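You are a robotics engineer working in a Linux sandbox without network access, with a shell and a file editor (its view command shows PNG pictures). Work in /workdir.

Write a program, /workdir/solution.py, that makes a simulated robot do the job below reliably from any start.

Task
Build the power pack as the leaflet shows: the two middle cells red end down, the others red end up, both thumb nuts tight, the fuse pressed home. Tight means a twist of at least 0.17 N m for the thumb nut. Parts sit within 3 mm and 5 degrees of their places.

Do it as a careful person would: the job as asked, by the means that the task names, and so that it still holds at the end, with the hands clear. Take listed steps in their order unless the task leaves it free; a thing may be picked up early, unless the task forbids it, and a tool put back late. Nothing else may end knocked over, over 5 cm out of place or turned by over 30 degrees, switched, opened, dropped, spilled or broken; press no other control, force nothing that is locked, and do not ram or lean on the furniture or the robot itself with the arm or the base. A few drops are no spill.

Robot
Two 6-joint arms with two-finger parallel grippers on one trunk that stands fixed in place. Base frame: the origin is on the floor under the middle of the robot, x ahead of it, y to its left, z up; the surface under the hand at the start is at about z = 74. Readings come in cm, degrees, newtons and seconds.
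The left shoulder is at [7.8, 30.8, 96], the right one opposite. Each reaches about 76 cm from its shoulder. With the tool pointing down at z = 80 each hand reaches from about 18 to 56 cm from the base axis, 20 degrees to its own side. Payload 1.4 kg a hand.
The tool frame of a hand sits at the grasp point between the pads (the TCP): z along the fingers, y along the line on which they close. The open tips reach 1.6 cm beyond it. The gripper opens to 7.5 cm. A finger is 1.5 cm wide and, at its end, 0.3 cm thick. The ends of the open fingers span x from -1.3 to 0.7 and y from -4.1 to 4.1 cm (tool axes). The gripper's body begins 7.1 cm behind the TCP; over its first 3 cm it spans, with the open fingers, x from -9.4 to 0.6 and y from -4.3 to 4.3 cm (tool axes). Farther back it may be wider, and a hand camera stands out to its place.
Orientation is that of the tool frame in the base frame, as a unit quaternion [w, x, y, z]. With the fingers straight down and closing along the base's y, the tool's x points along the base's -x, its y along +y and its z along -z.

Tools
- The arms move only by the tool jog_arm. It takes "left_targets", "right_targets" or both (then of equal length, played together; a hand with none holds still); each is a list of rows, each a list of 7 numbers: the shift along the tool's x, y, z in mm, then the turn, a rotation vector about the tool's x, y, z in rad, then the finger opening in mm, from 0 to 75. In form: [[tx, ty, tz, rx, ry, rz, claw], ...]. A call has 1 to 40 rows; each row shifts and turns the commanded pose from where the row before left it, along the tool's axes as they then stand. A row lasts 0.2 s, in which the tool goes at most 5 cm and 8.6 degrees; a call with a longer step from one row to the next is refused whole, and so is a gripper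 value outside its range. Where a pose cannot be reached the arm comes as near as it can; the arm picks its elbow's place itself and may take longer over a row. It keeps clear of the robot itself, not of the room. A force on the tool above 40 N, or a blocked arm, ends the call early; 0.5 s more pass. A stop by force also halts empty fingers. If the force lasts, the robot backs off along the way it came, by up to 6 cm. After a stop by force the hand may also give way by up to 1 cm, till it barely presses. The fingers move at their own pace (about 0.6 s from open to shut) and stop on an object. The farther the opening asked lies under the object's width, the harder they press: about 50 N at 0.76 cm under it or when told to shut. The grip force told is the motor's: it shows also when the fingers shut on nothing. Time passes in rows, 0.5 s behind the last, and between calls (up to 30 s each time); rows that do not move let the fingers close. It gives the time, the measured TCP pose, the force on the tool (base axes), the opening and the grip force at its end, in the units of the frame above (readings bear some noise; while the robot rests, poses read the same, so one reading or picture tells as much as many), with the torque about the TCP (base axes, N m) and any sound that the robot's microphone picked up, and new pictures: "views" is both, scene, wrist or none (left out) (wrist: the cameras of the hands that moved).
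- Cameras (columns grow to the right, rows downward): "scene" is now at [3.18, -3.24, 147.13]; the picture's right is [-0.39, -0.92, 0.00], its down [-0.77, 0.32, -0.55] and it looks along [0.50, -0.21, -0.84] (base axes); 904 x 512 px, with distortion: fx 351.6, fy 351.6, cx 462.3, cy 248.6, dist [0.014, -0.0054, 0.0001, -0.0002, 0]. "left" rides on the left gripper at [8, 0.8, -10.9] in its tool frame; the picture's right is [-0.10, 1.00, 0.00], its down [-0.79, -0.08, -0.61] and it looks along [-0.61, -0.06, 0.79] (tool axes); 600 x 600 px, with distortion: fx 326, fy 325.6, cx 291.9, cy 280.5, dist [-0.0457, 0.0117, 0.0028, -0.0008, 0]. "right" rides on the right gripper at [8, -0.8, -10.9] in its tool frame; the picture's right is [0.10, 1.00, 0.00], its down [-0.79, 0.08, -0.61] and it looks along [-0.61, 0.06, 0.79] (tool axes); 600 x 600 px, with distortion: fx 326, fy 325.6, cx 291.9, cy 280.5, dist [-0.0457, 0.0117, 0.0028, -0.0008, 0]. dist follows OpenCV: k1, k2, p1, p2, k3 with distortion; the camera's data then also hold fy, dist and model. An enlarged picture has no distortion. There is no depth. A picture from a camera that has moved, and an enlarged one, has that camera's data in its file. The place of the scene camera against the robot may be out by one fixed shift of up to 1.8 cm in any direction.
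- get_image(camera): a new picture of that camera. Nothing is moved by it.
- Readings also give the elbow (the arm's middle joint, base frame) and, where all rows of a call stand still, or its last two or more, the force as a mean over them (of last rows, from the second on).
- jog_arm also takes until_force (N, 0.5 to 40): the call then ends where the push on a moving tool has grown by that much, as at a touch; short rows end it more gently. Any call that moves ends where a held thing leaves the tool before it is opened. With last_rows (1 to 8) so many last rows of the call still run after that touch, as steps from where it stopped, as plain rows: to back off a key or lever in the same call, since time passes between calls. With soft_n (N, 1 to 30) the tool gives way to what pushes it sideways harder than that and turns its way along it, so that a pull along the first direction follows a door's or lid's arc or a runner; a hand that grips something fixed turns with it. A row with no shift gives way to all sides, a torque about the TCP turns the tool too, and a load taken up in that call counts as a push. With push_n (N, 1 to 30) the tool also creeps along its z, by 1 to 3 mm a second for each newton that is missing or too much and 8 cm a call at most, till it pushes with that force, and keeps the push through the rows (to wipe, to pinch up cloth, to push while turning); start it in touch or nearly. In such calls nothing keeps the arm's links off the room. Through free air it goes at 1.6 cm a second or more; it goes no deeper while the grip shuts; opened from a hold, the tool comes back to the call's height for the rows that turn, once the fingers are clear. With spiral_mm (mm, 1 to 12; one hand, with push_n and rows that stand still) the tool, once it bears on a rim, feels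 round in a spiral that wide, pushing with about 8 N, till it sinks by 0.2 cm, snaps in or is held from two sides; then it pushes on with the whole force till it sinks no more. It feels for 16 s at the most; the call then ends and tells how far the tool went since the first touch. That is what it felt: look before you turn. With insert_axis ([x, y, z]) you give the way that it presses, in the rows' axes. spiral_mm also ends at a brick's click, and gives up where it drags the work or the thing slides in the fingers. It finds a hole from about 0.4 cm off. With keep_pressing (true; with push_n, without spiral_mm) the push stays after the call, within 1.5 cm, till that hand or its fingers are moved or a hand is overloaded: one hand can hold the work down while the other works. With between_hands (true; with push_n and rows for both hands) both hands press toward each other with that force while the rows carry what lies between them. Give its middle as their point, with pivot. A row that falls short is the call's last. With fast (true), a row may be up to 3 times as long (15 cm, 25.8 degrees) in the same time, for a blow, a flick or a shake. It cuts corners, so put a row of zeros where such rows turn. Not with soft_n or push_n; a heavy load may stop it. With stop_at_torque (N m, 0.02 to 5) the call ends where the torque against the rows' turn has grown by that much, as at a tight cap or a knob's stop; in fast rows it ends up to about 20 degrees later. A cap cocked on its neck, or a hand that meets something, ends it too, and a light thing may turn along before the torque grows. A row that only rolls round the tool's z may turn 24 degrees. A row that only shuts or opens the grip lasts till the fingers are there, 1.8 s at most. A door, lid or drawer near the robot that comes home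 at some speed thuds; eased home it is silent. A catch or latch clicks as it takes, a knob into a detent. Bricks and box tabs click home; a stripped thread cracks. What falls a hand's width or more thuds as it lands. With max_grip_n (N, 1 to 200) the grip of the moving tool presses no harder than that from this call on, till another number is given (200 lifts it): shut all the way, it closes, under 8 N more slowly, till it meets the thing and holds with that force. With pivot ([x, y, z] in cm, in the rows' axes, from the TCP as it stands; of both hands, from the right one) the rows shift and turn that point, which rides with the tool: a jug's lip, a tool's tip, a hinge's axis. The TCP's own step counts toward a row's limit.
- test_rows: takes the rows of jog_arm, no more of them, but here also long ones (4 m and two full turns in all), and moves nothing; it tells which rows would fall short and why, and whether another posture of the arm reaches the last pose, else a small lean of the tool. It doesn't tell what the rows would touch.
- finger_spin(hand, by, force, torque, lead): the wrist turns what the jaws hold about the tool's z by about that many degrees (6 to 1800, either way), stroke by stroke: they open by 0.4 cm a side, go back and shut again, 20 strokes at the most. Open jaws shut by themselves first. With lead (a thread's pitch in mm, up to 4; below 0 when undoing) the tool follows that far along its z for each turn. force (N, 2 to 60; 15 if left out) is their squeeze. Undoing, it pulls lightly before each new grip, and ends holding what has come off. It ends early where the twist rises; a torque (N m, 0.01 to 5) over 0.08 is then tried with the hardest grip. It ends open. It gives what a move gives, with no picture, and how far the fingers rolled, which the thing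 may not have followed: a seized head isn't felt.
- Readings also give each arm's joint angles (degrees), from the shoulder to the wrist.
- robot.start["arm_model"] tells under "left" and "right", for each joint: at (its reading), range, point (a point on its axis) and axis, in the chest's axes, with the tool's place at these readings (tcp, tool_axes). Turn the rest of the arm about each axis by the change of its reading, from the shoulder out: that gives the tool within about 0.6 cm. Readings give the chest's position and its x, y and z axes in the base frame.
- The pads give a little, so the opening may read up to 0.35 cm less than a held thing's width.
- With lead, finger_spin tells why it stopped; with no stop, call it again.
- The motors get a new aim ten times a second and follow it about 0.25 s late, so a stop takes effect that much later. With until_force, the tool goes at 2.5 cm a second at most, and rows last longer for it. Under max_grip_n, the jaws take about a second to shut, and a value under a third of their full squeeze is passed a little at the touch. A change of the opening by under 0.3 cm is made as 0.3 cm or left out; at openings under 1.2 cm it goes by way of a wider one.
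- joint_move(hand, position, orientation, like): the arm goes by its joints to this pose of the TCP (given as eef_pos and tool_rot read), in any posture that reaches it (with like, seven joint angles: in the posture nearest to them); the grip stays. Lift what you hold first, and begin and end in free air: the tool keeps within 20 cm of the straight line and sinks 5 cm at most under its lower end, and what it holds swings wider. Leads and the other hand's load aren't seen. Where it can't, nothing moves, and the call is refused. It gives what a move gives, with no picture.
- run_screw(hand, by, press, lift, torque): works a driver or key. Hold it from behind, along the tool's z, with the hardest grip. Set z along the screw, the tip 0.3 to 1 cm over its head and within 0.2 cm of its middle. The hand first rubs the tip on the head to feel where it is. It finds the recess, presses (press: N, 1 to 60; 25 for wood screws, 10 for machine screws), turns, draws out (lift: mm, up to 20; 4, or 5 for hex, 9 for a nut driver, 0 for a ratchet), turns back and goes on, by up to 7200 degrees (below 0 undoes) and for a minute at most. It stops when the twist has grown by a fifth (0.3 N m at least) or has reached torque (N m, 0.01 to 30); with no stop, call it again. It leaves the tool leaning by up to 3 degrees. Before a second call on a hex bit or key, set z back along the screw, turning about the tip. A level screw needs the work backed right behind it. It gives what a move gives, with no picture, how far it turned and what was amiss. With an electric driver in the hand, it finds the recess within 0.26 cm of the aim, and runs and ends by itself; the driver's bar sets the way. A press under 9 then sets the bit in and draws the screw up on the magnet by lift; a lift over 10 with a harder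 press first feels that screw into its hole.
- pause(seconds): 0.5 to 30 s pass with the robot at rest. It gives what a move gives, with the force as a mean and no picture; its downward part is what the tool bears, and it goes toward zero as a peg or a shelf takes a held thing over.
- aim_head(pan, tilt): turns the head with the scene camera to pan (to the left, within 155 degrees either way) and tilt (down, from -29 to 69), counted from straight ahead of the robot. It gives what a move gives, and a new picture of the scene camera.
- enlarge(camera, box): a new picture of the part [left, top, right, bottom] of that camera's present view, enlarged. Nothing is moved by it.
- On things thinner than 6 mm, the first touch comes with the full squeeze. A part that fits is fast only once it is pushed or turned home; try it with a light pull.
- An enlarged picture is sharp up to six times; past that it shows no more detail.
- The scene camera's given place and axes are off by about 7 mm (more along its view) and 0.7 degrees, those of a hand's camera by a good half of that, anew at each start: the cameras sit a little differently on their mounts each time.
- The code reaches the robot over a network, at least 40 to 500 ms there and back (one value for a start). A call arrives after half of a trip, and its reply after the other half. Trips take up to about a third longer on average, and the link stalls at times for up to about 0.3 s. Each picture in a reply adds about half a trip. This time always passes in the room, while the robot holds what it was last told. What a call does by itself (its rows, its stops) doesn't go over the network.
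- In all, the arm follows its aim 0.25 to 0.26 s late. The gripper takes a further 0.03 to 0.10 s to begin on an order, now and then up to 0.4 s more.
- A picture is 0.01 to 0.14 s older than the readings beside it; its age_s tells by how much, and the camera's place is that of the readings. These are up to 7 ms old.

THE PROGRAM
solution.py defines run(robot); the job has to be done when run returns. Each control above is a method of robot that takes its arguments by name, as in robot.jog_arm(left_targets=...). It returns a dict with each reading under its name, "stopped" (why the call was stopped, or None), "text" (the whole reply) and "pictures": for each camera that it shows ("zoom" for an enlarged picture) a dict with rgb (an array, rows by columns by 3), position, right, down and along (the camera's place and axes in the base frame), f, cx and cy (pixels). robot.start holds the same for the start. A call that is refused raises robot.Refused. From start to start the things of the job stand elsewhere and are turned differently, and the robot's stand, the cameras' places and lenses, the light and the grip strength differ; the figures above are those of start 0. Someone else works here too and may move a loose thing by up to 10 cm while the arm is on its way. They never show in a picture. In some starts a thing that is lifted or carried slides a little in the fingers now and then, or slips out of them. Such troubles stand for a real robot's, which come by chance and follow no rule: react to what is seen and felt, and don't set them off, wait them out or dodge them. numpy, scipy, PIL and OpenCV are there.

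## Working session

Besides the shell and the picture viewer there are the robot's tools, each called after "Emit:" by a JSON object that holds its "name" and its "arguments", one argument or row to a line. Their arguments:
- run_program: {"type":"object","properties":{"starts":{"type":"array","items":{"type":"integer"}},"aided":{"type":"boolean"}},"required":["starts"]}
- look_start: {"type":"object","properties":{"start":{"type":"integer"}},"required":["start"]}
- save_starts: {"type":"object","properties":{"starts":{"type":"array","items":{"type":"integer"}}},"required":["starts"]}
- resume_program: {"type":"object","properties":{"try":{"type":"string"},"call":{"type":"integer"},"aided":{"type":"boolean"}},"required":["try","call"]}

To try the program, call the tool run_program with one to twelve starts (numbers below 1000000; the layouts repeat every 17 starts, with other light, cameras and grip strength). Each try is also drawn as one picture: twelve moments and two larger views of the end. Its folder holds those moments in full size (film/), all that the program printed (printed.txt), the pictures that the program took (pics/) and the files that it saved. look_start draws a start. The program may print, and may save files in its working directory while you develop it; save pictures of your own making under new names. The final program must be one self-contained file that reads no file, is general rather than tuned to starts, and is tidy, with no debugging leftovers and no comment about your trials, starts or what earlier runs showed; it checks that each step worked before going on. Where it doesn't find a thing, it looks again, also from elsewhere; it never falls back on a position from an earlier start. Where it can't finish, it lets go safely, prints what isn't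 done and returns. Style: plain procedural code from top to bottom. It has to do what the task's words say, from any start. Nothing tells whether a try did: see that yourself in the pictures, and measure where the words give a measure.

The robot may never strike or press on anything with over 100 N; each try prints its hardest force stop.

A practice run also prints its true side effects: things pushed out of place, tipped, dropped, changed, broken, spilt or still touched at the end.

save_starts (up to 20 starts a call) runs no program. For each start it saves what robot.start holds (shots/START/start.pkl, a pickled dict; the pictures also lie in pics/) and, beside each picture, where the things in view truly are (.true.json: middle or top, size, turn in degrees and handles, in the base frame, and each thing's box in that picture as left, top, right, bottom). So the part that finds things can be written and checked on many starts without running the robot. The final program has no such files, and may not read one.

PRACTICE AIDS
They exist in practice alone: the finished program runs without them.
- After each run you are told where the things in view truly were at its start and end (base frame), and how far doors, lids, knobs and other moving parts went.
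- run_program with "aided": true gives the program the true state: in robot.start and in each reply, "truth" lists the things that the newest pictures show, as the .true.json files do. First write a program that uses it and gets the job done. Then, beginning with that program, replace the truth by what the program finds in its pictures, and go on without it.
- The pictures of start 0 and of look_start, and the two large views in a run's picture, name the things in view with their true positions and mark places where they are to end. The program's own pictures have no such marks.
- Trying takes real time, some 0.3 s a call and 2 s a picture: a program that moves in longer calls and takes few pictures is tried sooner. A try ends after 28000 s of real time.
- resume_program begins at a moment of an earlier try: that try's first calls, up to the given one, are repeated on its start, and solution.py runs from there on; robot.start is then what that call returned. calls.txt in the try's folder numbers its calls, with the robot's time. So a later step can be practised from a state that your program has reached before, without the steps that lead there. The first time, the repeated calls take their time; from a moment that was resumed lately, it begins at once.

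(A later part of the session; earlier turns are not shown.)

View /workdir/dev/a.png

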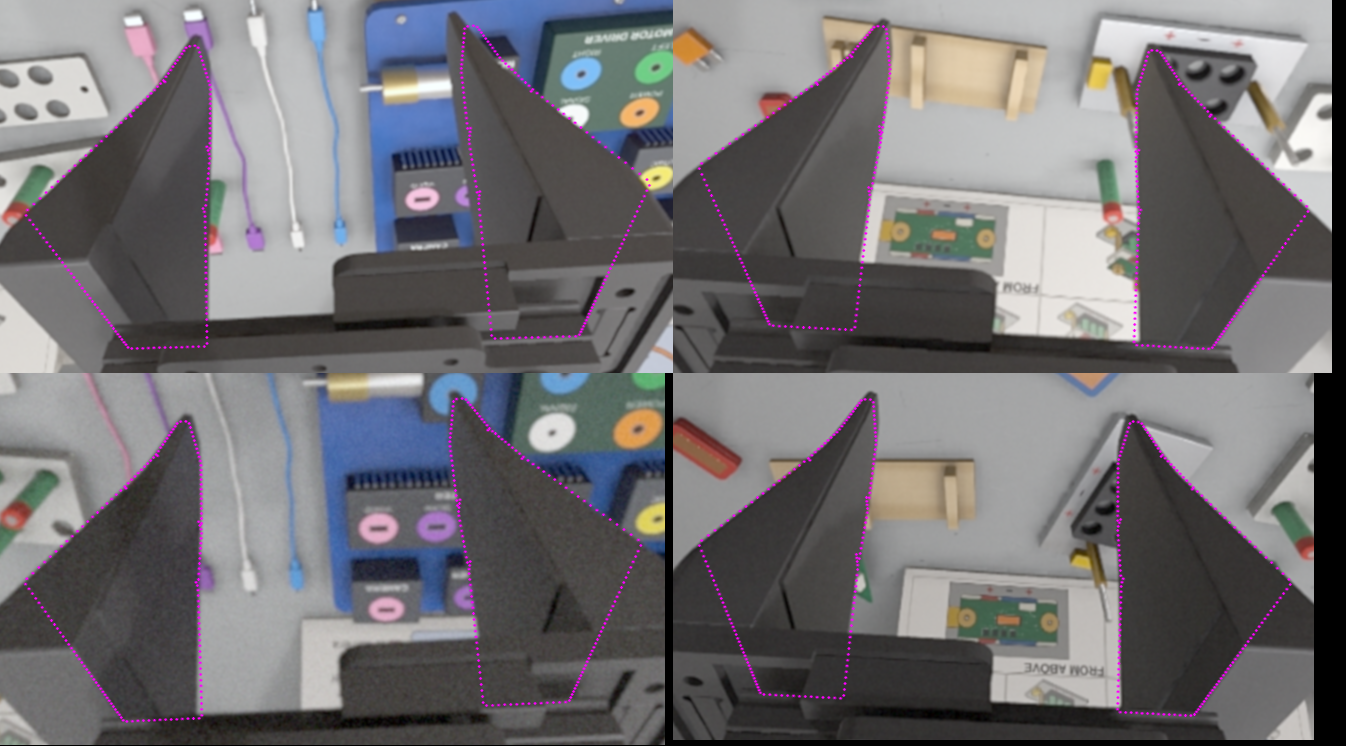

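```bash
cd /workdir; ls; ls dev dev/src dev/exp runs; wc -l dev/src/*.py; nproc; free -g
```

```text
dev
pics
runs
shots
solution.py
start0
dev:
a.png
an1.pkl
an1.py
an2.pkl
an2.py
an3.py
an4.py
an5.py
b.png
dims.py
exp
lib.py
meas.py
mont.py
src

dev/exp:
e1.py
e2.py
e3.py
kin.py

dev/src:
a_math.py
b_vision.py
c_models.py
d_kin.py

runs:
002_start0
003_start0
004_start0
005_start0
006_start0
006_start14
   52 dev/src/a_math.py
  267 dev/src/b_vision.py
   51 dev/src/c_models.py
   67 dev/src/d_kin.py
  437 total
2
               total        used        free      shared  buff/cache   available
Mem:               3           0           3           0           0           3
Swap:              0           0           0
```

```bash
cd /workdir; cat dev/src/a_math.py dev/src/b_vision.py
```

```text
import numpy as np
import cv2
from scipy.spatial import ConvexHull
from scipy.spatial.transform import Rotation

UP = np.array([0.0, 0.0, 1.0])
TABLE = 74.0


# ----------------------------------------------------------------------------- poses (cm, degrees)

def rot(v):
    return cv2.Rodrigues(np.array(v, float).reshape(3, 1))[0]


def rotvec(R):
    return Rotation.from_matrix(R).as_rotvec()


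def rx(degrees):
    c, s = np.cos(np.radians(degrees)), np.sin(np.radians(degrees))
    return np.array([[1, 0, 0], [0, c, -s], [0, s, c]])


def ry(degrees):
    c, s = np.cos(np.radians(degrees)), np.sin(np.radians(degrees))
    return np.array([[c, 0, s], [0, 1, 0], [-s, 0, c]])


def rz(degrees):
    c, s = np.cos(np.radians(degrees)), np.sin(np.radians(degrees))
    return np.array([[c, -s, 0], [s, c, 0], [0, 0, 1]])


def pose(R=None, p=(0, 0, 0)):
    T = np.eye(4)
    if R is not None:
        T[:3, :3] = R
    T[:3, 3] = p
    return T


def inv(T):
    return pose(T[:3, :3].T, -T[:3, :3].T @ T[:3, 3])


def move_points(T, points):
    return np.asarray(points, float) @ T[:3, :3].T + T[:3, 3]


def unit(v):
    return v / np.maximum(np.linalg.norm(v, axis=-1, keepdims=True), 1e-9)


# ----------------------------------------------------------------------------- shapes

def outline_box(hx, hy, r=0.0, at=(0, 0)):
    """Corners of a rectangle with rounded corners, counter-clockwise."""
    points = []
    for k, (sx, sy) in enumerate(((1, 1), (-1, 1), (-1, -1), (1, -1))):
        for a in np.linspace(0, np.pi / 2, 5 if r else 1) + k * np.pi / 2:
            points.append((at[0] + sx * (hx - r) + r * np.cos(a), at[1] + sy * (hy - r) + r * np.sin(a)))
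    return np.array(points)


def outline_disc(r, at=(0, 0), n=28, phase=0.0):
    a = phase + np.arange(n) * 2 * np.pi / n
    return np.c_[np.cos(a), np.sin(a)] * r * (1.004 if n > 12 else 1) + at


def prism(outline, z0, z1, colour, holes=(), bevel=0.0, step=0.2):
    """An upright convex solid with round through holes: its planes and sample points on its edges."""
    side = np.roll(outline, -1, 0) - outline
    length = np.linalg.norm(side, axis=1)
    along = np.c_[side / length[:, None], np.zeros(len(side))]
    normal = np.c_[along[:, 1], -along[:, 0], along[:, 2]]
    planes = np.r_[np.c_[normal, (normal[:, :2] * outline).sum(1)], [(0, 0, 1, z1), (0, 0, -1, -z0)]]
    edges = []
    for k in range(len(outline)):
        n = max(1, round(length[k] / step))
        for t in (np.arange(n) + 0.5) / n:
            for z, cap in ((z0, -UP), (z1, UP)):
                point = np.r_[outline[k] + t * side[k], z] - bevel * (normal[k] + cap)
                edges.append(np.r_[point, along[k], normal[k], cap, bevel])
        n = round((z1 - z0) / step)
        for t in (np.arange(n) + 0.5) / max(n, 1):
            edges.append(np.r_[outline[k], z0 + t * (z1 - z0), UP, normal[k], normal[k - 1], 0])
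    for x, y, r in holes:
        for a in np.arange(0, 2 * np.pi, 2 * np.pi / max(12, round(2 * np.pi * r / step))):
            out = np.array([np.cos(a), np.sin(a), 0])
            edges.append(np.r_[np.r_[x, y, z1] + r * out, np.cross(UP, out), UP, -UP - 1e-3 * out, 0])
    middle = np.r_[outline.mean(0), (z0 + z1) / 2]
    corners = np.r_[np.c_[outline, np.full(len(outline), z0)], np.c_[outline, np.full(len(outline), z1)]]
    return dict(planes=planes, edges=np.array(edges), colour=colour, holes=holes, z=(z0, z1), frame=np.eye(4),
                corners=corners, middle=middle, radius=np.linalg.norm(corners - middle, axis=1).max())


def hull(corners, colour="none", step=0.15):
    """A convex solid by its corners. Without a colour it only hides things and takes up room."""
    corners = np.array(corners, float)
    mesh = ConvexHull(corners)
    edges = []
    for face, others in enumerate(mesh.neighbors if colour != "none" else ()):
        for k, other in enumerate(others):
            n1, n2 = mesh.equations[[face, other], :3]
            a, b = corners[sorted(np.delete(mesh.simplices[face], k))]
            n = round(np.linalg.norm(b - a) / step) if face < other and n1 @ n2 < 0.9999 else 0
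            edges += [np.r_[a + (b - a) * (i + 0.5) / n, unit(b - a), n1, n2, 0] for i in range(n)]
    planes = np.unique(mesh.equations.round(6), axis=0) * (1, 1, 1, -1)
    middle = corners.mean(0)
    return dict(planes=planes, edges=np.reshape(edges, (-1, 13)), colour=colour, holes=(), frame=np.eye(4),
                corners=corners, middle=middle, radius=np.linalg.norm(corners - middle, axis=1).max())


def placed(shape, T):
    return [dict(s, frame=T @ s["frame"]) for s in shape]


def cast(shape, rays):
    """For unit rays from the origin: the distance to the first solid that each meets, and its index."""
    near, which = np.full(len(rays), np.inf), np.full(len(rays), -1)
    for k, s in enumerate(shape):
        back = inv(s["frame"])
        eye, d = back[:3, 3], rays @ back[:3, :3].T
        to = s["middle"] - eye
        ids = np.flatnonzero(to @ to - (d @ to) ** 2 < s["radius"] ** 2)
        if not len(ids):
            continue
        d = d[ids]
        slope = d @ s["planes"][:, :3].T
        t = (s["planes"][:, 3] - s["planes"][:, :3] @ eye) / np.where(abs(slope) < 1e-9, 1e-9, slope)
        t_in, t_out = np.where(slope < 0, t, -np.inf).max(1), np.where(slope >= 0, t, np.inf).min(1)
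        hit = (t_in < t_out) & (t_in > 0)
        for x, y, r in s["holes"]:
            a, b = (eye[:2] + d[:, :2] * u[:, None] - (x, y) for u in (t_in, t_out))
            inside = np.hypot(*a.T) < r
            hit &= ~(inside & (np.hypot(*b.T) < r))
            t_in = np.where(inside, t_out - 1e-3, t_in)
        hit &= t_in < near[ids]
        near[ids[hit]], which[ids[hit]] = t_in[hit], k
    return near, which


def contour(shape, T, others=()):
    """The visible outline of a shape at pose T in the camera's frame, among other solids in that frame.

    Gives points and outward directions in the shape's frame, and the colour on either side."""
    own = placed(shape, T)
    points, outward, owner = [], [], []
    for k, s in enumerate(own):
        e, R = s["edges"], s["frame"][:3, :3]
        if not len(e) or s["colour"] == "none":
            continue
        p = move_points(s["frame"], e[:, :3])
        n1, n2 = e[:, 6:9] @ R.T, e[:, 9:12] @ R.T
        keep = (n1 * p).sum(1) * (n2 * p).sum(1) < 0
        out = unit(np.cross(e[keep, 3:6] @ R.T, p[keep]))
        out *= np.sign((out * (n1 + n2)[keep]).sum(1))[:, None]
        points.append(p[keep] + out * e[keep, 12:13])
        outward.append(out)
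        owner.append(np.full(keep.sum(), k))
    p, out, owner = np.concatenate(points), np.concatenate(outward), np.concatenate(owner)
    scene = own + list(others)
    colours = np.array([COLOURS.index(s["colour"]) for s in scene] + [0])
    depth = np.linalg.norm(p, axis=1)
    _, inner = cast(scene, unit(p - 0.05 * out))
    beyond, outer = cast(scene, unit(p + 0.1 * out))
    keep = (inner == owner) & (beyond > depth - 0.3) & (p[:, 2] > 1)
    rim = outer == owner
    keep &= np.where(rim, colours[owner] != COLOURS.index("black"), colours[outer] != colours[owner])
    behind = np.where(rim, 0, colours[outer])
    return move_points(inv(T), p[keep]), out[keep] @ T[:3, :3], colours[owner][keep], behind[keep]


# ----------------------------------------------------------------------------- pictures

COLOURS = ["none", "black", "white", "grey", "red", "orange", "brass", "green", "blue", "wood"]
HUES = {"red": (2, 15, 0.26), "orange": (33, 15, 0.2), "brass": (62, 24, 0.12), "green": (148, 35, 0.13),
        "blue": (-122, 35, 0.12), "wood": (46, 22, 0.08)}


def likeness(rgb):
    """How much each pixel looks like each of COLOURS, from 0 to 1. Greys are told apart by contrast alone."""
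    total = rgb.sum(-1) + 20
    u, v = (rgb[..., 0] - rgb[..., 1]) / total, (rgb[..., 1] - rgb[..., 2]) / total
    strength, hue = np.hypot(u, v), np.degrees(np.arctan2(v, u))
    plain = np.clip((0.2 - strength) / 0.1, 0, 1)
    maps = [np.ones_like(total), np.clip((330 - total) / 120, 0, 1) * np.maximum(plain, total < 90), plain, plain]
    for name in COLOURS[4:]:
        middle, width, full = HUES[name]
        off = abs((hue - middle + 180) % 360 - 180)
        maps.append(np.clip(2 - off / width * 1.3, 0, 1) * np.clip(1.5 * strength / full - 0.5, 0, 1))
    brass = COLOURS.index("brass")
    maps[brass] = np.maximum(maps[brass], np.clip((rgb[..., :2].min(-1) - 215) / 25, 0, 1))
    return np.stack(maps, -1).astype(np.float32)


def project(picture, p):
    return p[..., :2] / np.maximum(p[..., 2:], 0.1) * picture["f"] + (picture["cx"], picture["cy"])


def sample(image, uv):
    """Bilinear samples of an image at an array of pixel places of shape (rows, columns, 2)."""
    return cv2.remap(image, uv.astype(np.float32), None, cv2.INTER_LINEAR, borderMode=cv2.BORDER_REPLICATE)


def step_match(inside, outside, colour, behind):
    """How well pairs of colours across an edge agree with the expected ones, from 0 to 1."""
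    a, b = likeness(inside), likeness(outside)
    pick = lambda maps, c: np.take_along_axis(maps, np.broadcast_to(c[..., None], maps.shape[:-1] + (1,)), -1)[..., 0]
    brighter = np.log((inside.sum(-1) + 20) / (outside.sum(-1) + 20))
    change = np.linalg.norm(inside - outside, axis=-1) / (inside.sum(-1) + outside.sum(-1) + 40)
    contrast = np.select([colour == 1, colour == 2, colour == 3],
                         [-brighter / 0.45, brighter / 0.18, change / 0.06], 1.3 * (1 - pick(b, colour)))
    contrast = np.where((colour <= 3) & (behind > 3), np.maximum(contrast, pick(b, behind) - pick(a, behind)), contrast)
    return pick(a, colour) * np.clip(contrast, 0, 1) * np.where(behind > 3, 0.4 + 0.6 * pick(b, behind), 1)


def edge_candidates(picture, uv, normal, colour, behind, reach):
    """Along each normal: the offsets in pixels of the three steps that fit best, and their merits."""
    gap = picture["gap"]
    s = np.arange(-reach - gap - 1, reach + gap + 2)
    profile = sample(picture["image"], uv[:, None] + s[None, :, None] * normal[:, None])
    slope = np.linalg.norm(profile[:, 2:] - profile[:, :-2], axis=-1)[:, gap - 1:len(s) - gap - 1]
    before, here, after = slope[:, :-2], slope[:, 1:-1], slope[:, 2:]
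    inside, outside = profile[:, 1:-2 * gap - 1], profile[:, 2 * gap + 1:-1]
    merit = step_match(inside, outside, colour[:, None], behind[:, None])
    merit *= (here >= before) & (here > after)
    merit *= np.clip(here / (0.25 * np.linalg.norm(inside - outside, axis=-1) + 4), 0, 1) ** 2
    offset = s[gap + 1:-gap - 1] + 0.5 * (after - before) / np.maximum(2 * here - before - after, 1e-3)
    best = np.argsort(-merit, 1)[:, :3]
    return np.take_along_axis(offset, best, 1), np.take_along_axis(merit, best, 1)


def in_picture(picture, uv, margin=3):
    h, w = picture["image"].shape[:2]
    return (uv[..., 0] > margin) & (uv[..., 1] > margin) & (uv[..., 0] < w - margin) & (uv[..., 1] < h - margin)


def nudge(T, d):
    return T @ pose(rot(d[3:]), d[:3])


def difference(A, B):
    """The nudge that takes A to B."""
    D = inv(A) @ B
    return np.r_[D[:3, 3], rotvec(D[:3, :3])]


def refine(picture, shape, T, prior, spread, others=(), reach=0.5):
    """Fits a shape's pose in the camera's frame to the edges in a picture.

    The pose is expected at prior, give or take spread (cm and degrees, in the shape's own axes).
    Gives the pose, the share of the outline that was found, and the number of outline points."""
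    stiffness = np.diag(1 / np.r_[spread[:3], np.radians(spread[3:])] ** 2)
    scale = picture["f"] / np.linalg.norm(T[:3, 3])
    fine = max(0.8, 0.025 * scale)
    for span in (max(reach * scale, 4), max(0.4 * reach * scale, 4), 3 * fine + 1):
        points, out, colour, behind = contour(shape, T, others)
        p = move_points(T, points)
        uv = project(picture, p)
        keep = in_picture(picture, uv)
        if keep.sum() < 12:
            return T, 0.0, int(keep.sum())
        points, uv = points[keep], uv[keep]
        normal = unit(project(picture, p[keep] + 0.01 * out[keep] @ T[:3, :3].T) - uv)
        offset, merit = edge_candidates(picture, uv, normal, colour[keep], behind[keep], int(np.ceil(span)))
        for sigma in np.geomspace(max(span / 2, fine), max(span / 6, fine), 6):
            p = move_points(T, points)
            miss = offset - ((project(picture, p) - uv) * normal).sum(1)[:, None]
            weight = merit * np.exp(-0.5 * (miss / sigma) ** 2)
            found = weight.max(1)
            weight /= weight.sum(1, keepdims=True) + 0.15
            g = picture["f"] / p[:, 2:] * np.c_[normal, -(normal * p[:, :2]).sum(1) / p[:, 2]] @ T[:3, :3]
            J = np.c_[g, np.cross(points, g)]
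            trust = 0.5 / sigma ** 2
            H = trust * J.T @ (J * weight.sum(1)[:, None]) + stiffness
            T = nudge(T, np.linalg.solve(H, trust * J.T @ (weight * miss).sum(1) + stiffness @ difference(T, prior)))
    return T, float(np.minimum(found / 0.5, 1).mean()), len(points)


def search(picture, shape, starts, shifts, others=(), slack=0.2, keep=3):
    """Slides a shape's outline over a picture. starts are poses and shifts are vectors, in the camera's frame.

    Gives the best few poses that differ from each other, each with its score."""
    blur = 0.35 * slack * picture["f"] / np.linalg.norm(starts[0][:3, 3])
    image = cv2.GaussianBlur(picture["image"], (0, 0), max(blur, 0.5))
    results = []
    for T in starts:
        points, out, colour, behind = contour(shape, T, [s for s in others if s["colour"] != "none"])
        if len(points) < 12:
            continue
        ids = np.linspace(0, len(points) - 1, min(len(points), 110)).astype(int)
        p, out = move_points(T, points[ids]), out[ids] @ T[:3, :3].T
        inner, outer = (project(picture, shifts[:, None] + p + side * slack * out) for side in (-1, 1))
        match = step_match(sample(image, inner), sample(image, outer), colour[ids][None], behind[ids][None])
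        seen = in_picture(picture, inner)
        if "covered" in picture:
            seen &= sample(picture["covered"], inner) < 0.5
        score = (match * seen).sum(1) / np.maximum(seen.sum(1), 0.6 * len(ids))
        results += [(float(score[k]), pose(p=shifts[k]) @ T) for k in np.argsort(-score)[:keep * 4]]
    best = []
    for score, T in sorted(results, key=lambda r: -r[0]):
        apart = [difference(T, B) for _, B in best]
        if len(best) < keep and all(np.linalg.norm(d[:3]) > 4 * slack or np.linalg.norm(d[3:]) > 0.3 for d in apart):
            best.append((score, T))
    return best


def prepare(picture):
    """Readies a picture without distortion for fitting."""
    rgb = picture["rgb"].astype(np.float32)
    small = rgb[::6, ::6].reshape(-1, 3)
    grey = small[(np.ptp(small, axis=1) < 0.25 * small.max(1)) & (small.min(1) > 60) & (small.max(1) < 235)]
    cast_of = np.median(grey / grey.mean(1, keepdims=True), 0) if len(grey) > 200 else np.ones(3)
    frame = pose(np.array([picture["right"], picture["down"], picture["along"]]).T, picture["position"])
    frame[:3, :3] = rot(rotvec(frame[:3, :3]))
    return dict(image=cv2.GaussianBlur(rgb / cast_of.astype(np.float32), (0, 0), 0.8), frame=frame, gap=3,
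                f=picture["f"], cx=picture["cx"], cy=picture["cy"])
```

```bash
cd /workdir; cat dev/src/c_models.py dev/src/d_kin.py dev/lib.py dev/dims.py dev/mont.py; cat solution.py
```

```text
# ----------------------------------------------------------------------------- the parts
# Each part's frame sits in the middle of its underside, with z up and x along the pack.

COLUMN, ROW, POST = 2.7, 1.7, 5.6
SOCKETS = [(i * COLUMN, j * ROW) for i in (0, -1, 1) for j in (1, -1)]
POSTS = [(-POST, 0), (POST, 0)]


def decal(outline, z, colour):
    return prism(outline, z, z + 0.01, colour)


BASE = [prism(outline_box(8.2, 4.5), 0, 1.0, "grey", bevel=0.08, step=0.3),
        prism(outline_box(4.25, 3.15, 0.4), 1.0, 2.3, "black", [(x, y, 0.98) for x, y in SOCKETS]),
        prism(outline_box(0.8, 1.2, 0.15, (7.4, 0)), 1.0, 2.2, "brass", bevel=0.12)]
BASE += [decal(outline_disc(0.6, at), 1.2, "white") for at in SOCKETS]
BASE += [prism(outline_disc(0.62, at, 6), 1.0, 6.3, "brass") for at in POSTS]
BASE += [prism(outline_disc(0.29, at, 16), 6.3, 9.9, "grey", bevel=0.08) for at in POSTS]
CELL = [prism(outline_disc(0.9), 0, 5.4, "green", bevel=0.05), prism(outline_disc(0.9), 5.4, 6.5, "red", bevel=0.05),
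        decal(outline_disc(0.4), 6.5, "grey")]
FRAME = [prism(outline_box(6.6, 2.95, 0.5), 0, 0.8, "white",
               [(x, y, 0.98) for x, y in SOCKETS] + [(x, y, 0.37) for x, y in POSTS])]
WIDE = [prism(outline_box(2.6, 2.95, 0.6), 0, 1.2, "blue", bevel=0.05), decal(outline_box(1.95, 2.25), 1.2, "orange")]
NARROW = [prism(outline_box(1.25, 2.95, 0.6), 0, 1.2, "red", bevel=0.05), decal(outline_box(0.58, 2.25), 1.2, "orange")]
BOARD = [prism(outline_box(6.6, 2.5), 1.3, 1.5, "green", [(x, y, 0.38) for x, y in POSTS]),
         prism(outline_box(1.78, 0.55), 1.5, 2.9, "black"),
         prism(outline_box(1.15, 0.48, at=(-2.4, -1.8)), 1.5, 2.1, "white")]
BOARD += [prism(outline_box(0.43, 0.38, at=(x, 1.75)), 1.5, 1.7, "black") for x in (-0.6, 0.6, 1.8, 3.0)]
NUT = [prism(outline_disc(1.18), 0, 1.4, "brass", [(0, 0, 0.35)], step=0.15)]
FUSE = [prism(outline_box(1.45, 0.45, 0.1), 1.2, 3.3, "orange", bevel=0.08, step=0.15)]
FUSE += [prism(outline_box(0.45, 0.05, at=(x, 0)), 0, 1.2, "grey", step=0.15) for x in (-0.8, 0.8)]
HOLDER = [prism(outline_box(6.6, 4.6, 0.5), 0, 1.6, "white",
                [(x, y, 1.0) for x in (-4.6, 0, 4.6) for y in (-2.7, 2.7)], step=0.3)]
REST = [prism(outline_box(8.75, 3.5), 0, 0.5, "wood", step=0.4),
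        prism(outline_box(0.48, 3.2, at=(-6.6, 0)), 0.5, 1.6, "wood", step=0.4),
        prism(outline_box(0.48, 3.2, at=(1.4, 0)), 0.5, 1.6, "wood", step=0.4),
        prism(outline_box(0.9, 1.8, at=(6.85, 0)), 0.5, 2.1, "wood", step=0.4)]
FINGER = [(1.6, -0.6, 0.6, 0.25), (0.0, -2.1, 0.65, 0.65), (-5.0, -6.5, 0.7, 2.9), (-7.1, -8.8, 0.7, 3.2)]


def gripper_shape(opening, pad=0.0, colour="none"):
    """The fingers and the gripper's body in the tool's frame, each grown by pad."""
    solids = []
    for side in (-1, 1):
        for levels in zip(FINGER, FINGER[1:]):
            solids.append(hull([(x, side * (opening / 2 + y), z + pad * (z > 0)) for z, x0, x1, thick in levels
                                for x in (x0 - pad, x1 + pad) for y in (-pad, thick + pad)], colour))
    solids.append(hull([(x, y, z) for x in (-9.4, 0.8 + pad) for y in (-4.8, 4.8) for z in (-5.9, -9.5)], colour))
    return solids


# ----------------------------------------------------------------------------- the arms' geometry
# Joint angles are counted as on the right arm, with the wrist's sideways joint from its middle.

SIDE = {"left": 1, "right": -1}
LOW = np.array([-120, -60, 24, -84, -80, -112.0])
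HIGH = np.array([120, 110, 168, 84, 80, 112.0])
AXES = (2, 1, 1, 1, 0, 2)


def link_frames(hand, q):
    """The frames of the six joints and of the tool."""
    steps = [pose(rz(q[0]), (6, 30 * SIDE[hand], 96)), pose(ry(q[1]), (2, 0, 0)), pose(ry(q[2]), (0, 0, 26.4)),
             pose(ry(q[3]), (-6, 0, 24.5)), pose(rx(q[4]), (0, 0, 7.4)), pose(rz(q[5])), pose(p=(4.4, 0, 16.625))]
    frames = [steps[0]]
    for step in steps[1:]:
        frames.append(frames[-1] @ step)
    return frames


def forward(hand, q):
    return link_frames(hand, q)[-1]


def jacobian(hand, q):
    """The tool's shift (cm) and turn (degrees) in base axes for a degree of each joint."""
    frames = link_frames(hand, q)
    axes = np.array([F[:3, a] for F, a in zip(frames, AXES)])
    arms = frames[-1][:3, 3] - np.array([F[:3, 3] for F in frames[:6]])
    return np.r_[np.radians(np.cross(axes, arms).T), axes.T]


def inverse(hand, T):
    """The joint angles for a tool pose, or None where it is too far."""
    wrist = T[:3, 3] - T[:3, :3] @ (4.4, 0, 16.625) - (6, 30 * SIDE[hand], 96)
    q1 = np.degrees(np.arctan2(wrist[1], wrist[0]))
    M = rz(-q1) @ T[:3, :3]
    pitch = np.degrees(np.arctan2(M[0, 2], M[2, 2])) % 360
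    q5 = np.degrees(np.arcsin(np.clip(-M[1, 2], -1, 1)))
    N = (ry(pitch) @ rx(q5)).T @ M
    out = np.hypot(wrist[0], wrist[1]) - 2 - 7.4 * np.sin(np.radians(pitch))
    up = wrist[2] - 7.4 * np.cos(np.radians(pitch))
    forearm = np.hypot(24.5, 6)
    c = (out ** 2 + up ** 2 - 26.4 ** 2 - forearm ** 2) / (2 * 26.4 * forearm)
    if abs(c) > 1:
        return None
    bend = np.arccos(c)
    q2 = np.degrees(np.arctan2(out, up) - np.arctan2(forearm * np.sin(bend), 26.4 + forearm * c))
    q3 = np.degrees(bend + np.arctan2(6, 24.5))
    return np.array([q1, q2, q3, pitch - q2 - q3, q5, np.degrees(np.arctan2(N[1, 0], N[0, 0]))])


def room(hand, T):
    """How many degrees the joints keep from their limits at a tool pose; negative where it is out of reach."""
    q = inverse(hand, T)
    return -90.0 if q is None else float(np.minimum(q - LOW, HIGH - q).min())


def pointing(yaw, lean=0.0):
    """The tool pointing down with its camera toward -x, its tip leaning away from the camera, then turned by yaw."""
    return rz(yaw) @ ry(180 - lean)


def read_pose(reply, hand):
    w, x, y, z = reply[hand + "_tool_rot"]
    return pose(Rotation.from_quat([x, y, z, w]).as_matrix(), reply[hand + "_eef_pos"])
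import glob,pickle,sys,time,os,json
for _f in sorted(glob.glob('/workdir/dev/src/*.py')): exec(compile(open(_f).read(),_f,'exec'))
np.set_printoptions(precision=2,suppress=True,linewidth=200)
sys.path.insert(0,'/workdir/dev')
from mont import mont
def overlay(pic,items,others=(),crop=True,scale=1,gamma=0.8):
    im=(255*(np.clip(pic['image'],0,255)/255)**gamma).astype(np.uint8)[...,::-1].copy()
    if scale!=1: im=cv2.resize(im,None,fx=scale,fy=scale,interpolation=cv2.INTER_CUBIC)
    U=[]
    for k,(shape,T) in enumerate(items):
        p,o,c,b=contour(shape,T,others); uv=(project(pic,move_points(T,p))+.5)*scale-.5; U.append(uv)
        for u in uv:
            if abs(u).max()<5000: cv2.circle(im,(int(u[0]*16),int(u[1]*16)),12,[(255,0,255),(0,255,255),(255,255,0)][k%3],-1,cv2.LINE_AA,4)
    if crop and sum(len(u) for u in U):
        U=np.concatenate(U); a=np.maximum(U.min(0)-25,0).astype(int); b=(U.max(0)+25).astype(int)
        if (b-a).min()>10 and a[0]<im.shape[1]-10 and a[1]<im.shape[0]-10: im=im[a[1]:b[1],a[0]:b[0]]
    return im
def undist(p,zoom=1.5,box=None):
    h,w=p['rgb'].shape[:2]; K=np.array([[p['f'],0,p['cx']],[0,p['fy'],p['cy']],[0,0,1]]); K2=K.copy(); K2[1,1]=p['f']; K2[:2]*=zoom
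    m=cv2.initUndistortRectifyMap(K,np.array(p['dist']),None,K2,(int(w*zoom),int(h*zoom)),cv2.CV_32FC1)
    return dict(p,rgb=cv2.remap(p['rgb'],*m,cv2.INTER_CUBIC),f=K2[0,0],cx=K2[0,2],cy=K2[1,2])
from lib import *
from scipy.spatial import cKDTree
def fit_dims(make,p0,views,free,iters=4,prior=0.1,spread=(2,2,2,5,5,5)):
    """views: list of dict(pic,T,G)."""
    p=dict(p0); names=list(free)
    for it in range(iters):
        S=make(p); P=[make({**p,n:p[n]+1e-3}) for n in names]
        A=np.eye(len(names)+1)/prior**2; b=np.array([(p0[n]-p[n])/prior**2 for n in names]+[0]); rs=[];sc=[]
        A[-1,-1]=1
        for v in views:
            pic=v['pic']; T,s,n=refine(pic,S,v['T'],v['T'],v.get('spread',spread),v['G'],reach=0.2); v['T']=T; sc.append(s)
            pts,out,c,bh=contour(S,T,v['G']); q=move_points(T,pts); uv=project(pic,q); k=in_picture(pic,uv)
            pts,out,c,bh,q,uv=[x[k] for x in (pts,out,c,bh,q,uv)]
            nr=unit(project(pic,q+0.01*out@T[:3,:3].T)-uv)
            off,m=edge_candidates(pic,uv,nr,c,bh,5); sig=max(1.2,0.04*pic['f']/T[2,3])
            w=m*np.exp(-.5*(off/sig)**2); j=w.argmax(1); r=off[np.arange(len(j)),j]; w=w.max(1); w=w/(w+.15)
            g=pic['f']/q[:,2:]*np.c_[nr,-(nr*q[:,:2]).sum(1)/q[:,2]]@T[:3,:3]
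            Jp=np.c_[g,np.cross(pts,g)]; Jd=[]
            for S2 in P:
                p2=contour(S2,T,v['G'])[0]; d,i=cKDTree(p2).query(pts)
                Jd.append(np.where(d<0.01,((p2[i]-pts)*g).sum(1)/1e-3,0))
            L=lambda s:sample(pic['image'],(uv+s*nr)[None])[0].sum(1)
            Jd.append(np.tanh(3*np.log((L(3)+20)/(L(-3)+20))))
            Jd=np.array(Jd).T; W=w[:,None]
            sp=np.array(v.get('spread',spread),float); sp[3:]=np.radians(sp[3:])
            Hpp=Jp.T@(W*Jp)+np.diag(1/sp**2); Hpd=Jp.T@(W*Jd); X=np.linalg.solve(Hpp,Hpd)
            A+=Jd.T@(W*Jd)-Hpd.T@X; b+=Jd.T@(w*r)-X.T@(Jp.T@(w*r)); rs.append(np.sqrt((w*r*r).sum()/w.sum()))
        d=np.linalg.solve(A,b)
        for n,x in zip(names,d): p[n]+=x
        print(it,'rms %.3f score %.3f bias px %.2f'%(np.mean(rs),np.mean(sc),d[-1]),{n:round(float(p[n]),3) for n in names})
    return p
import cv2, numpy as np, sys
def mont(ims, cols, out, w=None):
    ims=[cv2.imread(i) if isinstance(i,str) else i for i in ims]
    if w: ims=[cv2.resize(i,(w,int(i.shape[0]*w/i.shape[1])),interpolation=cv2.INTER_AREA) for i in ims]
    H=max(i.shape[0] for i in ims); W=max(i.shape[1] for i in ims)
    rows=(len(ims)+cols-1)//cols
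    M=np.zeros((rows*H,cols*W,3),np.uint8)
    for k,i in enumerate(ims):
        if i.ndim==2: i=cv2.cvtColor(i,cv2.COLOR_GRAY2BGR)
        M[k//cols*H:k//cols*H+i.shape[0],k%cols*W:k%cols*W+i.shape[1]]=i
    cv2.imwrite(out,M)
if __name__=='__main__':
    mont(sys.argv[4:],int(sys.argv[2]),sys.argv[1],int(sys.argv[3]) or None)
import numpy as np
import cv2
from scipy.spatial import ConvexHull
from scipy.spatial.transform import Rotation

UP = np.array([0.0, 0.0, 1.0])
TABLE = 74.0


# ----------------------------------------------------------------------------- poses (cm, degrees)

def rot(v):
    return cv2.Rodrigues(np.array(v, float).reshape(3, 1))[0]


def rotvec(R):
    return Rotation.from_matrix(R).as_rotvec()


def rx(degrees):
    c, s = np.cos(np.radians(degrees)), np.sin(np.radians(degrees))
    return np.array([[1, 0, 0], [0, c, -s], [0, s, c]])


def ry(degrees):
    c, s = np.cos(np.radians(degrees)), np.sin(np.radians(degrees))
    return np.array([[c, 0, s], [0, 1, 0], [-s, 0, c]])


def rz(degrees):
    c, s = np.cos(np.radians(degrees)), np.sin(np.radians(degrees))
    return np.array([[c, -s, 0], [s, c, 0], [0, 0, 1]])


def pose(R=None, p=(0, 0, 0)):
    T = np.eye(4)
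    if R is not None:
        T[:3, :3] = R
    T[:3, 3] = p
    return T


def inv(T):
    return pose(T[:3, :3].T, -T[:3, :3].T @ T[:3, 3])


def move_points(T, points):
    return np.asarray(points, float) @ T[:3, :3].T + T[:3, 3]


def unit(v):
    return v / np.maximum(np.linalg.norm(v, axis=-1, keepdims=True), 1e-9)


# ----------------------------------------------------------------------------- the arms' geometry
# Joint angles are counted as on the right arm, with the wrist's sideways joint from its middle.

SIDE = {"left": 1, "right": -1}
LOW = np.array([-120, -60, 24, -84, -80, -112.0])
HIGH = np.array([120, 110, 168, 84, 80, 112.0])
AXES = (2, 1, 1, 1, 0, 2)


def link_frames(hand, q):
    """The frames of the six joints and of the tool."""
    steps = [pose(rz(q[0]), (6, 30 * SIDE[hand], 96)), pose(ry(q[1]), (2, 0, 0)), pose(ry(q[2]), (0, 0, 26.4)),
             pose(ry(q[3]), (-6, 0, 24.5)), pose(rx(q[4]), (0, 0, 7.4)), pose(rz(q[5])), pose(p=(4.4, 0, 16.625))]
    frames = [steps[0]]
    for step in steps[1:]:
        frames.append(frames[-1] @ step)
    return frames


def forward(hand, q):
    return link_frames(hand, q)[-1]


def jacobian(hand, q):
    """The tool's shift (cm) and turn (degrees) in base axes for a degree of each joint."""
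    frames = link_frames(hand, q)
    axes = np.array([F[:3, a] for F, a in zip(frames, AXES)])
    arms = frames[-1][:3, 3] - np.array([F[:3, 3] for F in frames[:6]])
    return np.r_[np.radians(np.cross(axes, arms).T), axes.T]


def inverse(hand, T):
    """The joint angles for a tool pose, or None where it is too far."""
    wrist = T[:3, 3] - T[:3, :3] @ (4.4, 0, 16.625) - (6, 30 * SIDE[hand], 96)
    q1 = np.degrees(np.arctan2(wrist[1], wrist[0]))
    M = rz(-q1) @ T[:3, :3]
    pitch = np.degrees(np.arctan2(M[0, 2], M[2, 2])) % 360
    q5 = np.degrees(np.arcsin(np.clip(-M[1, 2], -1, 1)))
    N = (ry(pitch) @ rx(q5)).T @ M
    out = np.hypot(wrist[0], wrist[1]) - 2 - 7.4 * np.sin(np.radians(pitch))
    up = wrist[2] - 7.4 * np.cos(np.radians(pitch))
    forearm = np.hypot(24.5, 6)
    c = (out ** 2 + up ** 2 - 26.4 ** 2 - forearm ** 2) / (2 * 26.4 * forearm)
    if abs(c) > 1:
        return None
    bend = np.arccos(c)
    q2 = np.degrees(np.arctan2(out, up) - np.arctan2(forearm * np.sin(bend), 26.4 + forearm * c))
    q3 = np.degrees(bend + np.arctan2(6, 24.5))
    return np.array([q1, q2, q3, pitch - q2 - q3, q5, np.degrees(np.arctan2(N[1, 0], N[0, 0]))])


def room(hand, T):
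    """How many degrees the joints keep from their limits at a tool pose; negative where it is out of reach."""
    q = inverse(hand, T)
    return -90.0 if q is None else float(np.minimum(q - LOW, HIGH - q).min())


def pointing(yaw, lean=0.0):
    """The tool pointing down with its camera toward -x, its tip leaning away from the camera, then turned by yaw."""
    return rz(yaw) @ ry(180 - lean)


def read_pose(reply, hand):
    w, x, y, z = reply[hand + "_tool_rot"]
    return pose(Rotation.from_quat([x, y, z, w]).as_matrix(), reply[hand + "_eef_pos"])
import pickle,time
def rows_between(A,B,claw,step=4.5,turn=8.0):
    d=B[:3,3]-A[:3,3]; w=rotvec(A[:3,:3].T@B[:3,:3])
    n=int(max(1,np.ceil(np.linalg.norm(d)/step),np.ceil(np.degrees(np.linalg.norm(w))/turn)))
    return [[*map(float,10*(A[:3,:3]@rot(w*k/n)).T@d/n),*map(float,w/n),claw] for k in range(n)]
LOG=[]
def run(robot):
    t0=time.time()
    cmd={h:inverse(h,read_pose(robot.start,h)) for h in SIDE}
    def go(h,q,claw=75,hold=8,tag=''):
        n=int(np.ceil(abs(q-cmd[h]).max()/10)) or 1
        Ts=[forward(h,cmd[h]+(q-cmd[h])*k/n) for k in range(n+1)]
        rows=sum([rows_between(a,b,claw) for a,b in zip(Ts,Ts[1:])],[])+[[0,0,0,0,0,0,claw]]*hold
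        for k in range(0,len(rows),40): r=robot.jog_arm(**{h+'_targets':rows[k:k+40]},views='none')
        cmd[h]=q
        LOG.append(dict(h=h,cmd=q,tag=tag,r=r,claw=claw))
        if r['stopped']: print(tag,r['stopped'])
        return r
    def zoom(cam,box,tag):
        r=robot.enlarge(camera=cam,box=box); LOG.append(dict(tag=tag,r=r,h=cam))
    th=[t for t in robot.start['truth']['things'] if t['name']=='pack base'][0] if isinstance(robot.start['truth'],dict) else [t for t in robot.start['truth'] if t['name']=='pack base'][0]
    LOG.append(dict(tag='truth',th=th,h=''))
    CAM=np.array([8,0,-10.9]); AL=np.array([-0.61,0,0.79])
    B=np.array([*th['centre'][:2],76.])
    rng=np.random.default_rng(1)
    park=lambda h:inverse(h,pose(pointing(0),(26,42*SIDE[h],98)))
    for h in SIDE: go(h,park(h))
    for h in ('right','left'):
        s=SIDE[h]; Q=[]
        while len(Q)<14:
            R=pointing(rng.uniform(-120,120),rng.uniform(-15,35))@rx(rng.uniform(-20,20))
            d=R@ry(rng.uniform(8,18))@AL
            T=pose(R,B-d*((B-R@CAM)[2]-rng.uniform(88,93))/d[2]-R@CAM)
            if room(h,T)>0 and d[2]<-0.55 and T[0,3]>20: Q.append(inverse(h,T))
        Q.sort(key=lambda q:q[5])
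        for i,q in enumerate(Q):
            go(h,q-2.5,hold=2,tag='pre'); go(h,q,tag='up'); zoom(h,[110,30,490,410],'view')
            go(h,q+2.5,hold=2,tag='pre'); go(h,q,tag='dn')
            if i%3==0: zoom(h,[110,30,490,410],'view2')
        go(h,park(h))
    pickle.dump(LOG,open('log.pkl','wb'))
    print(time.time()-t0)
```

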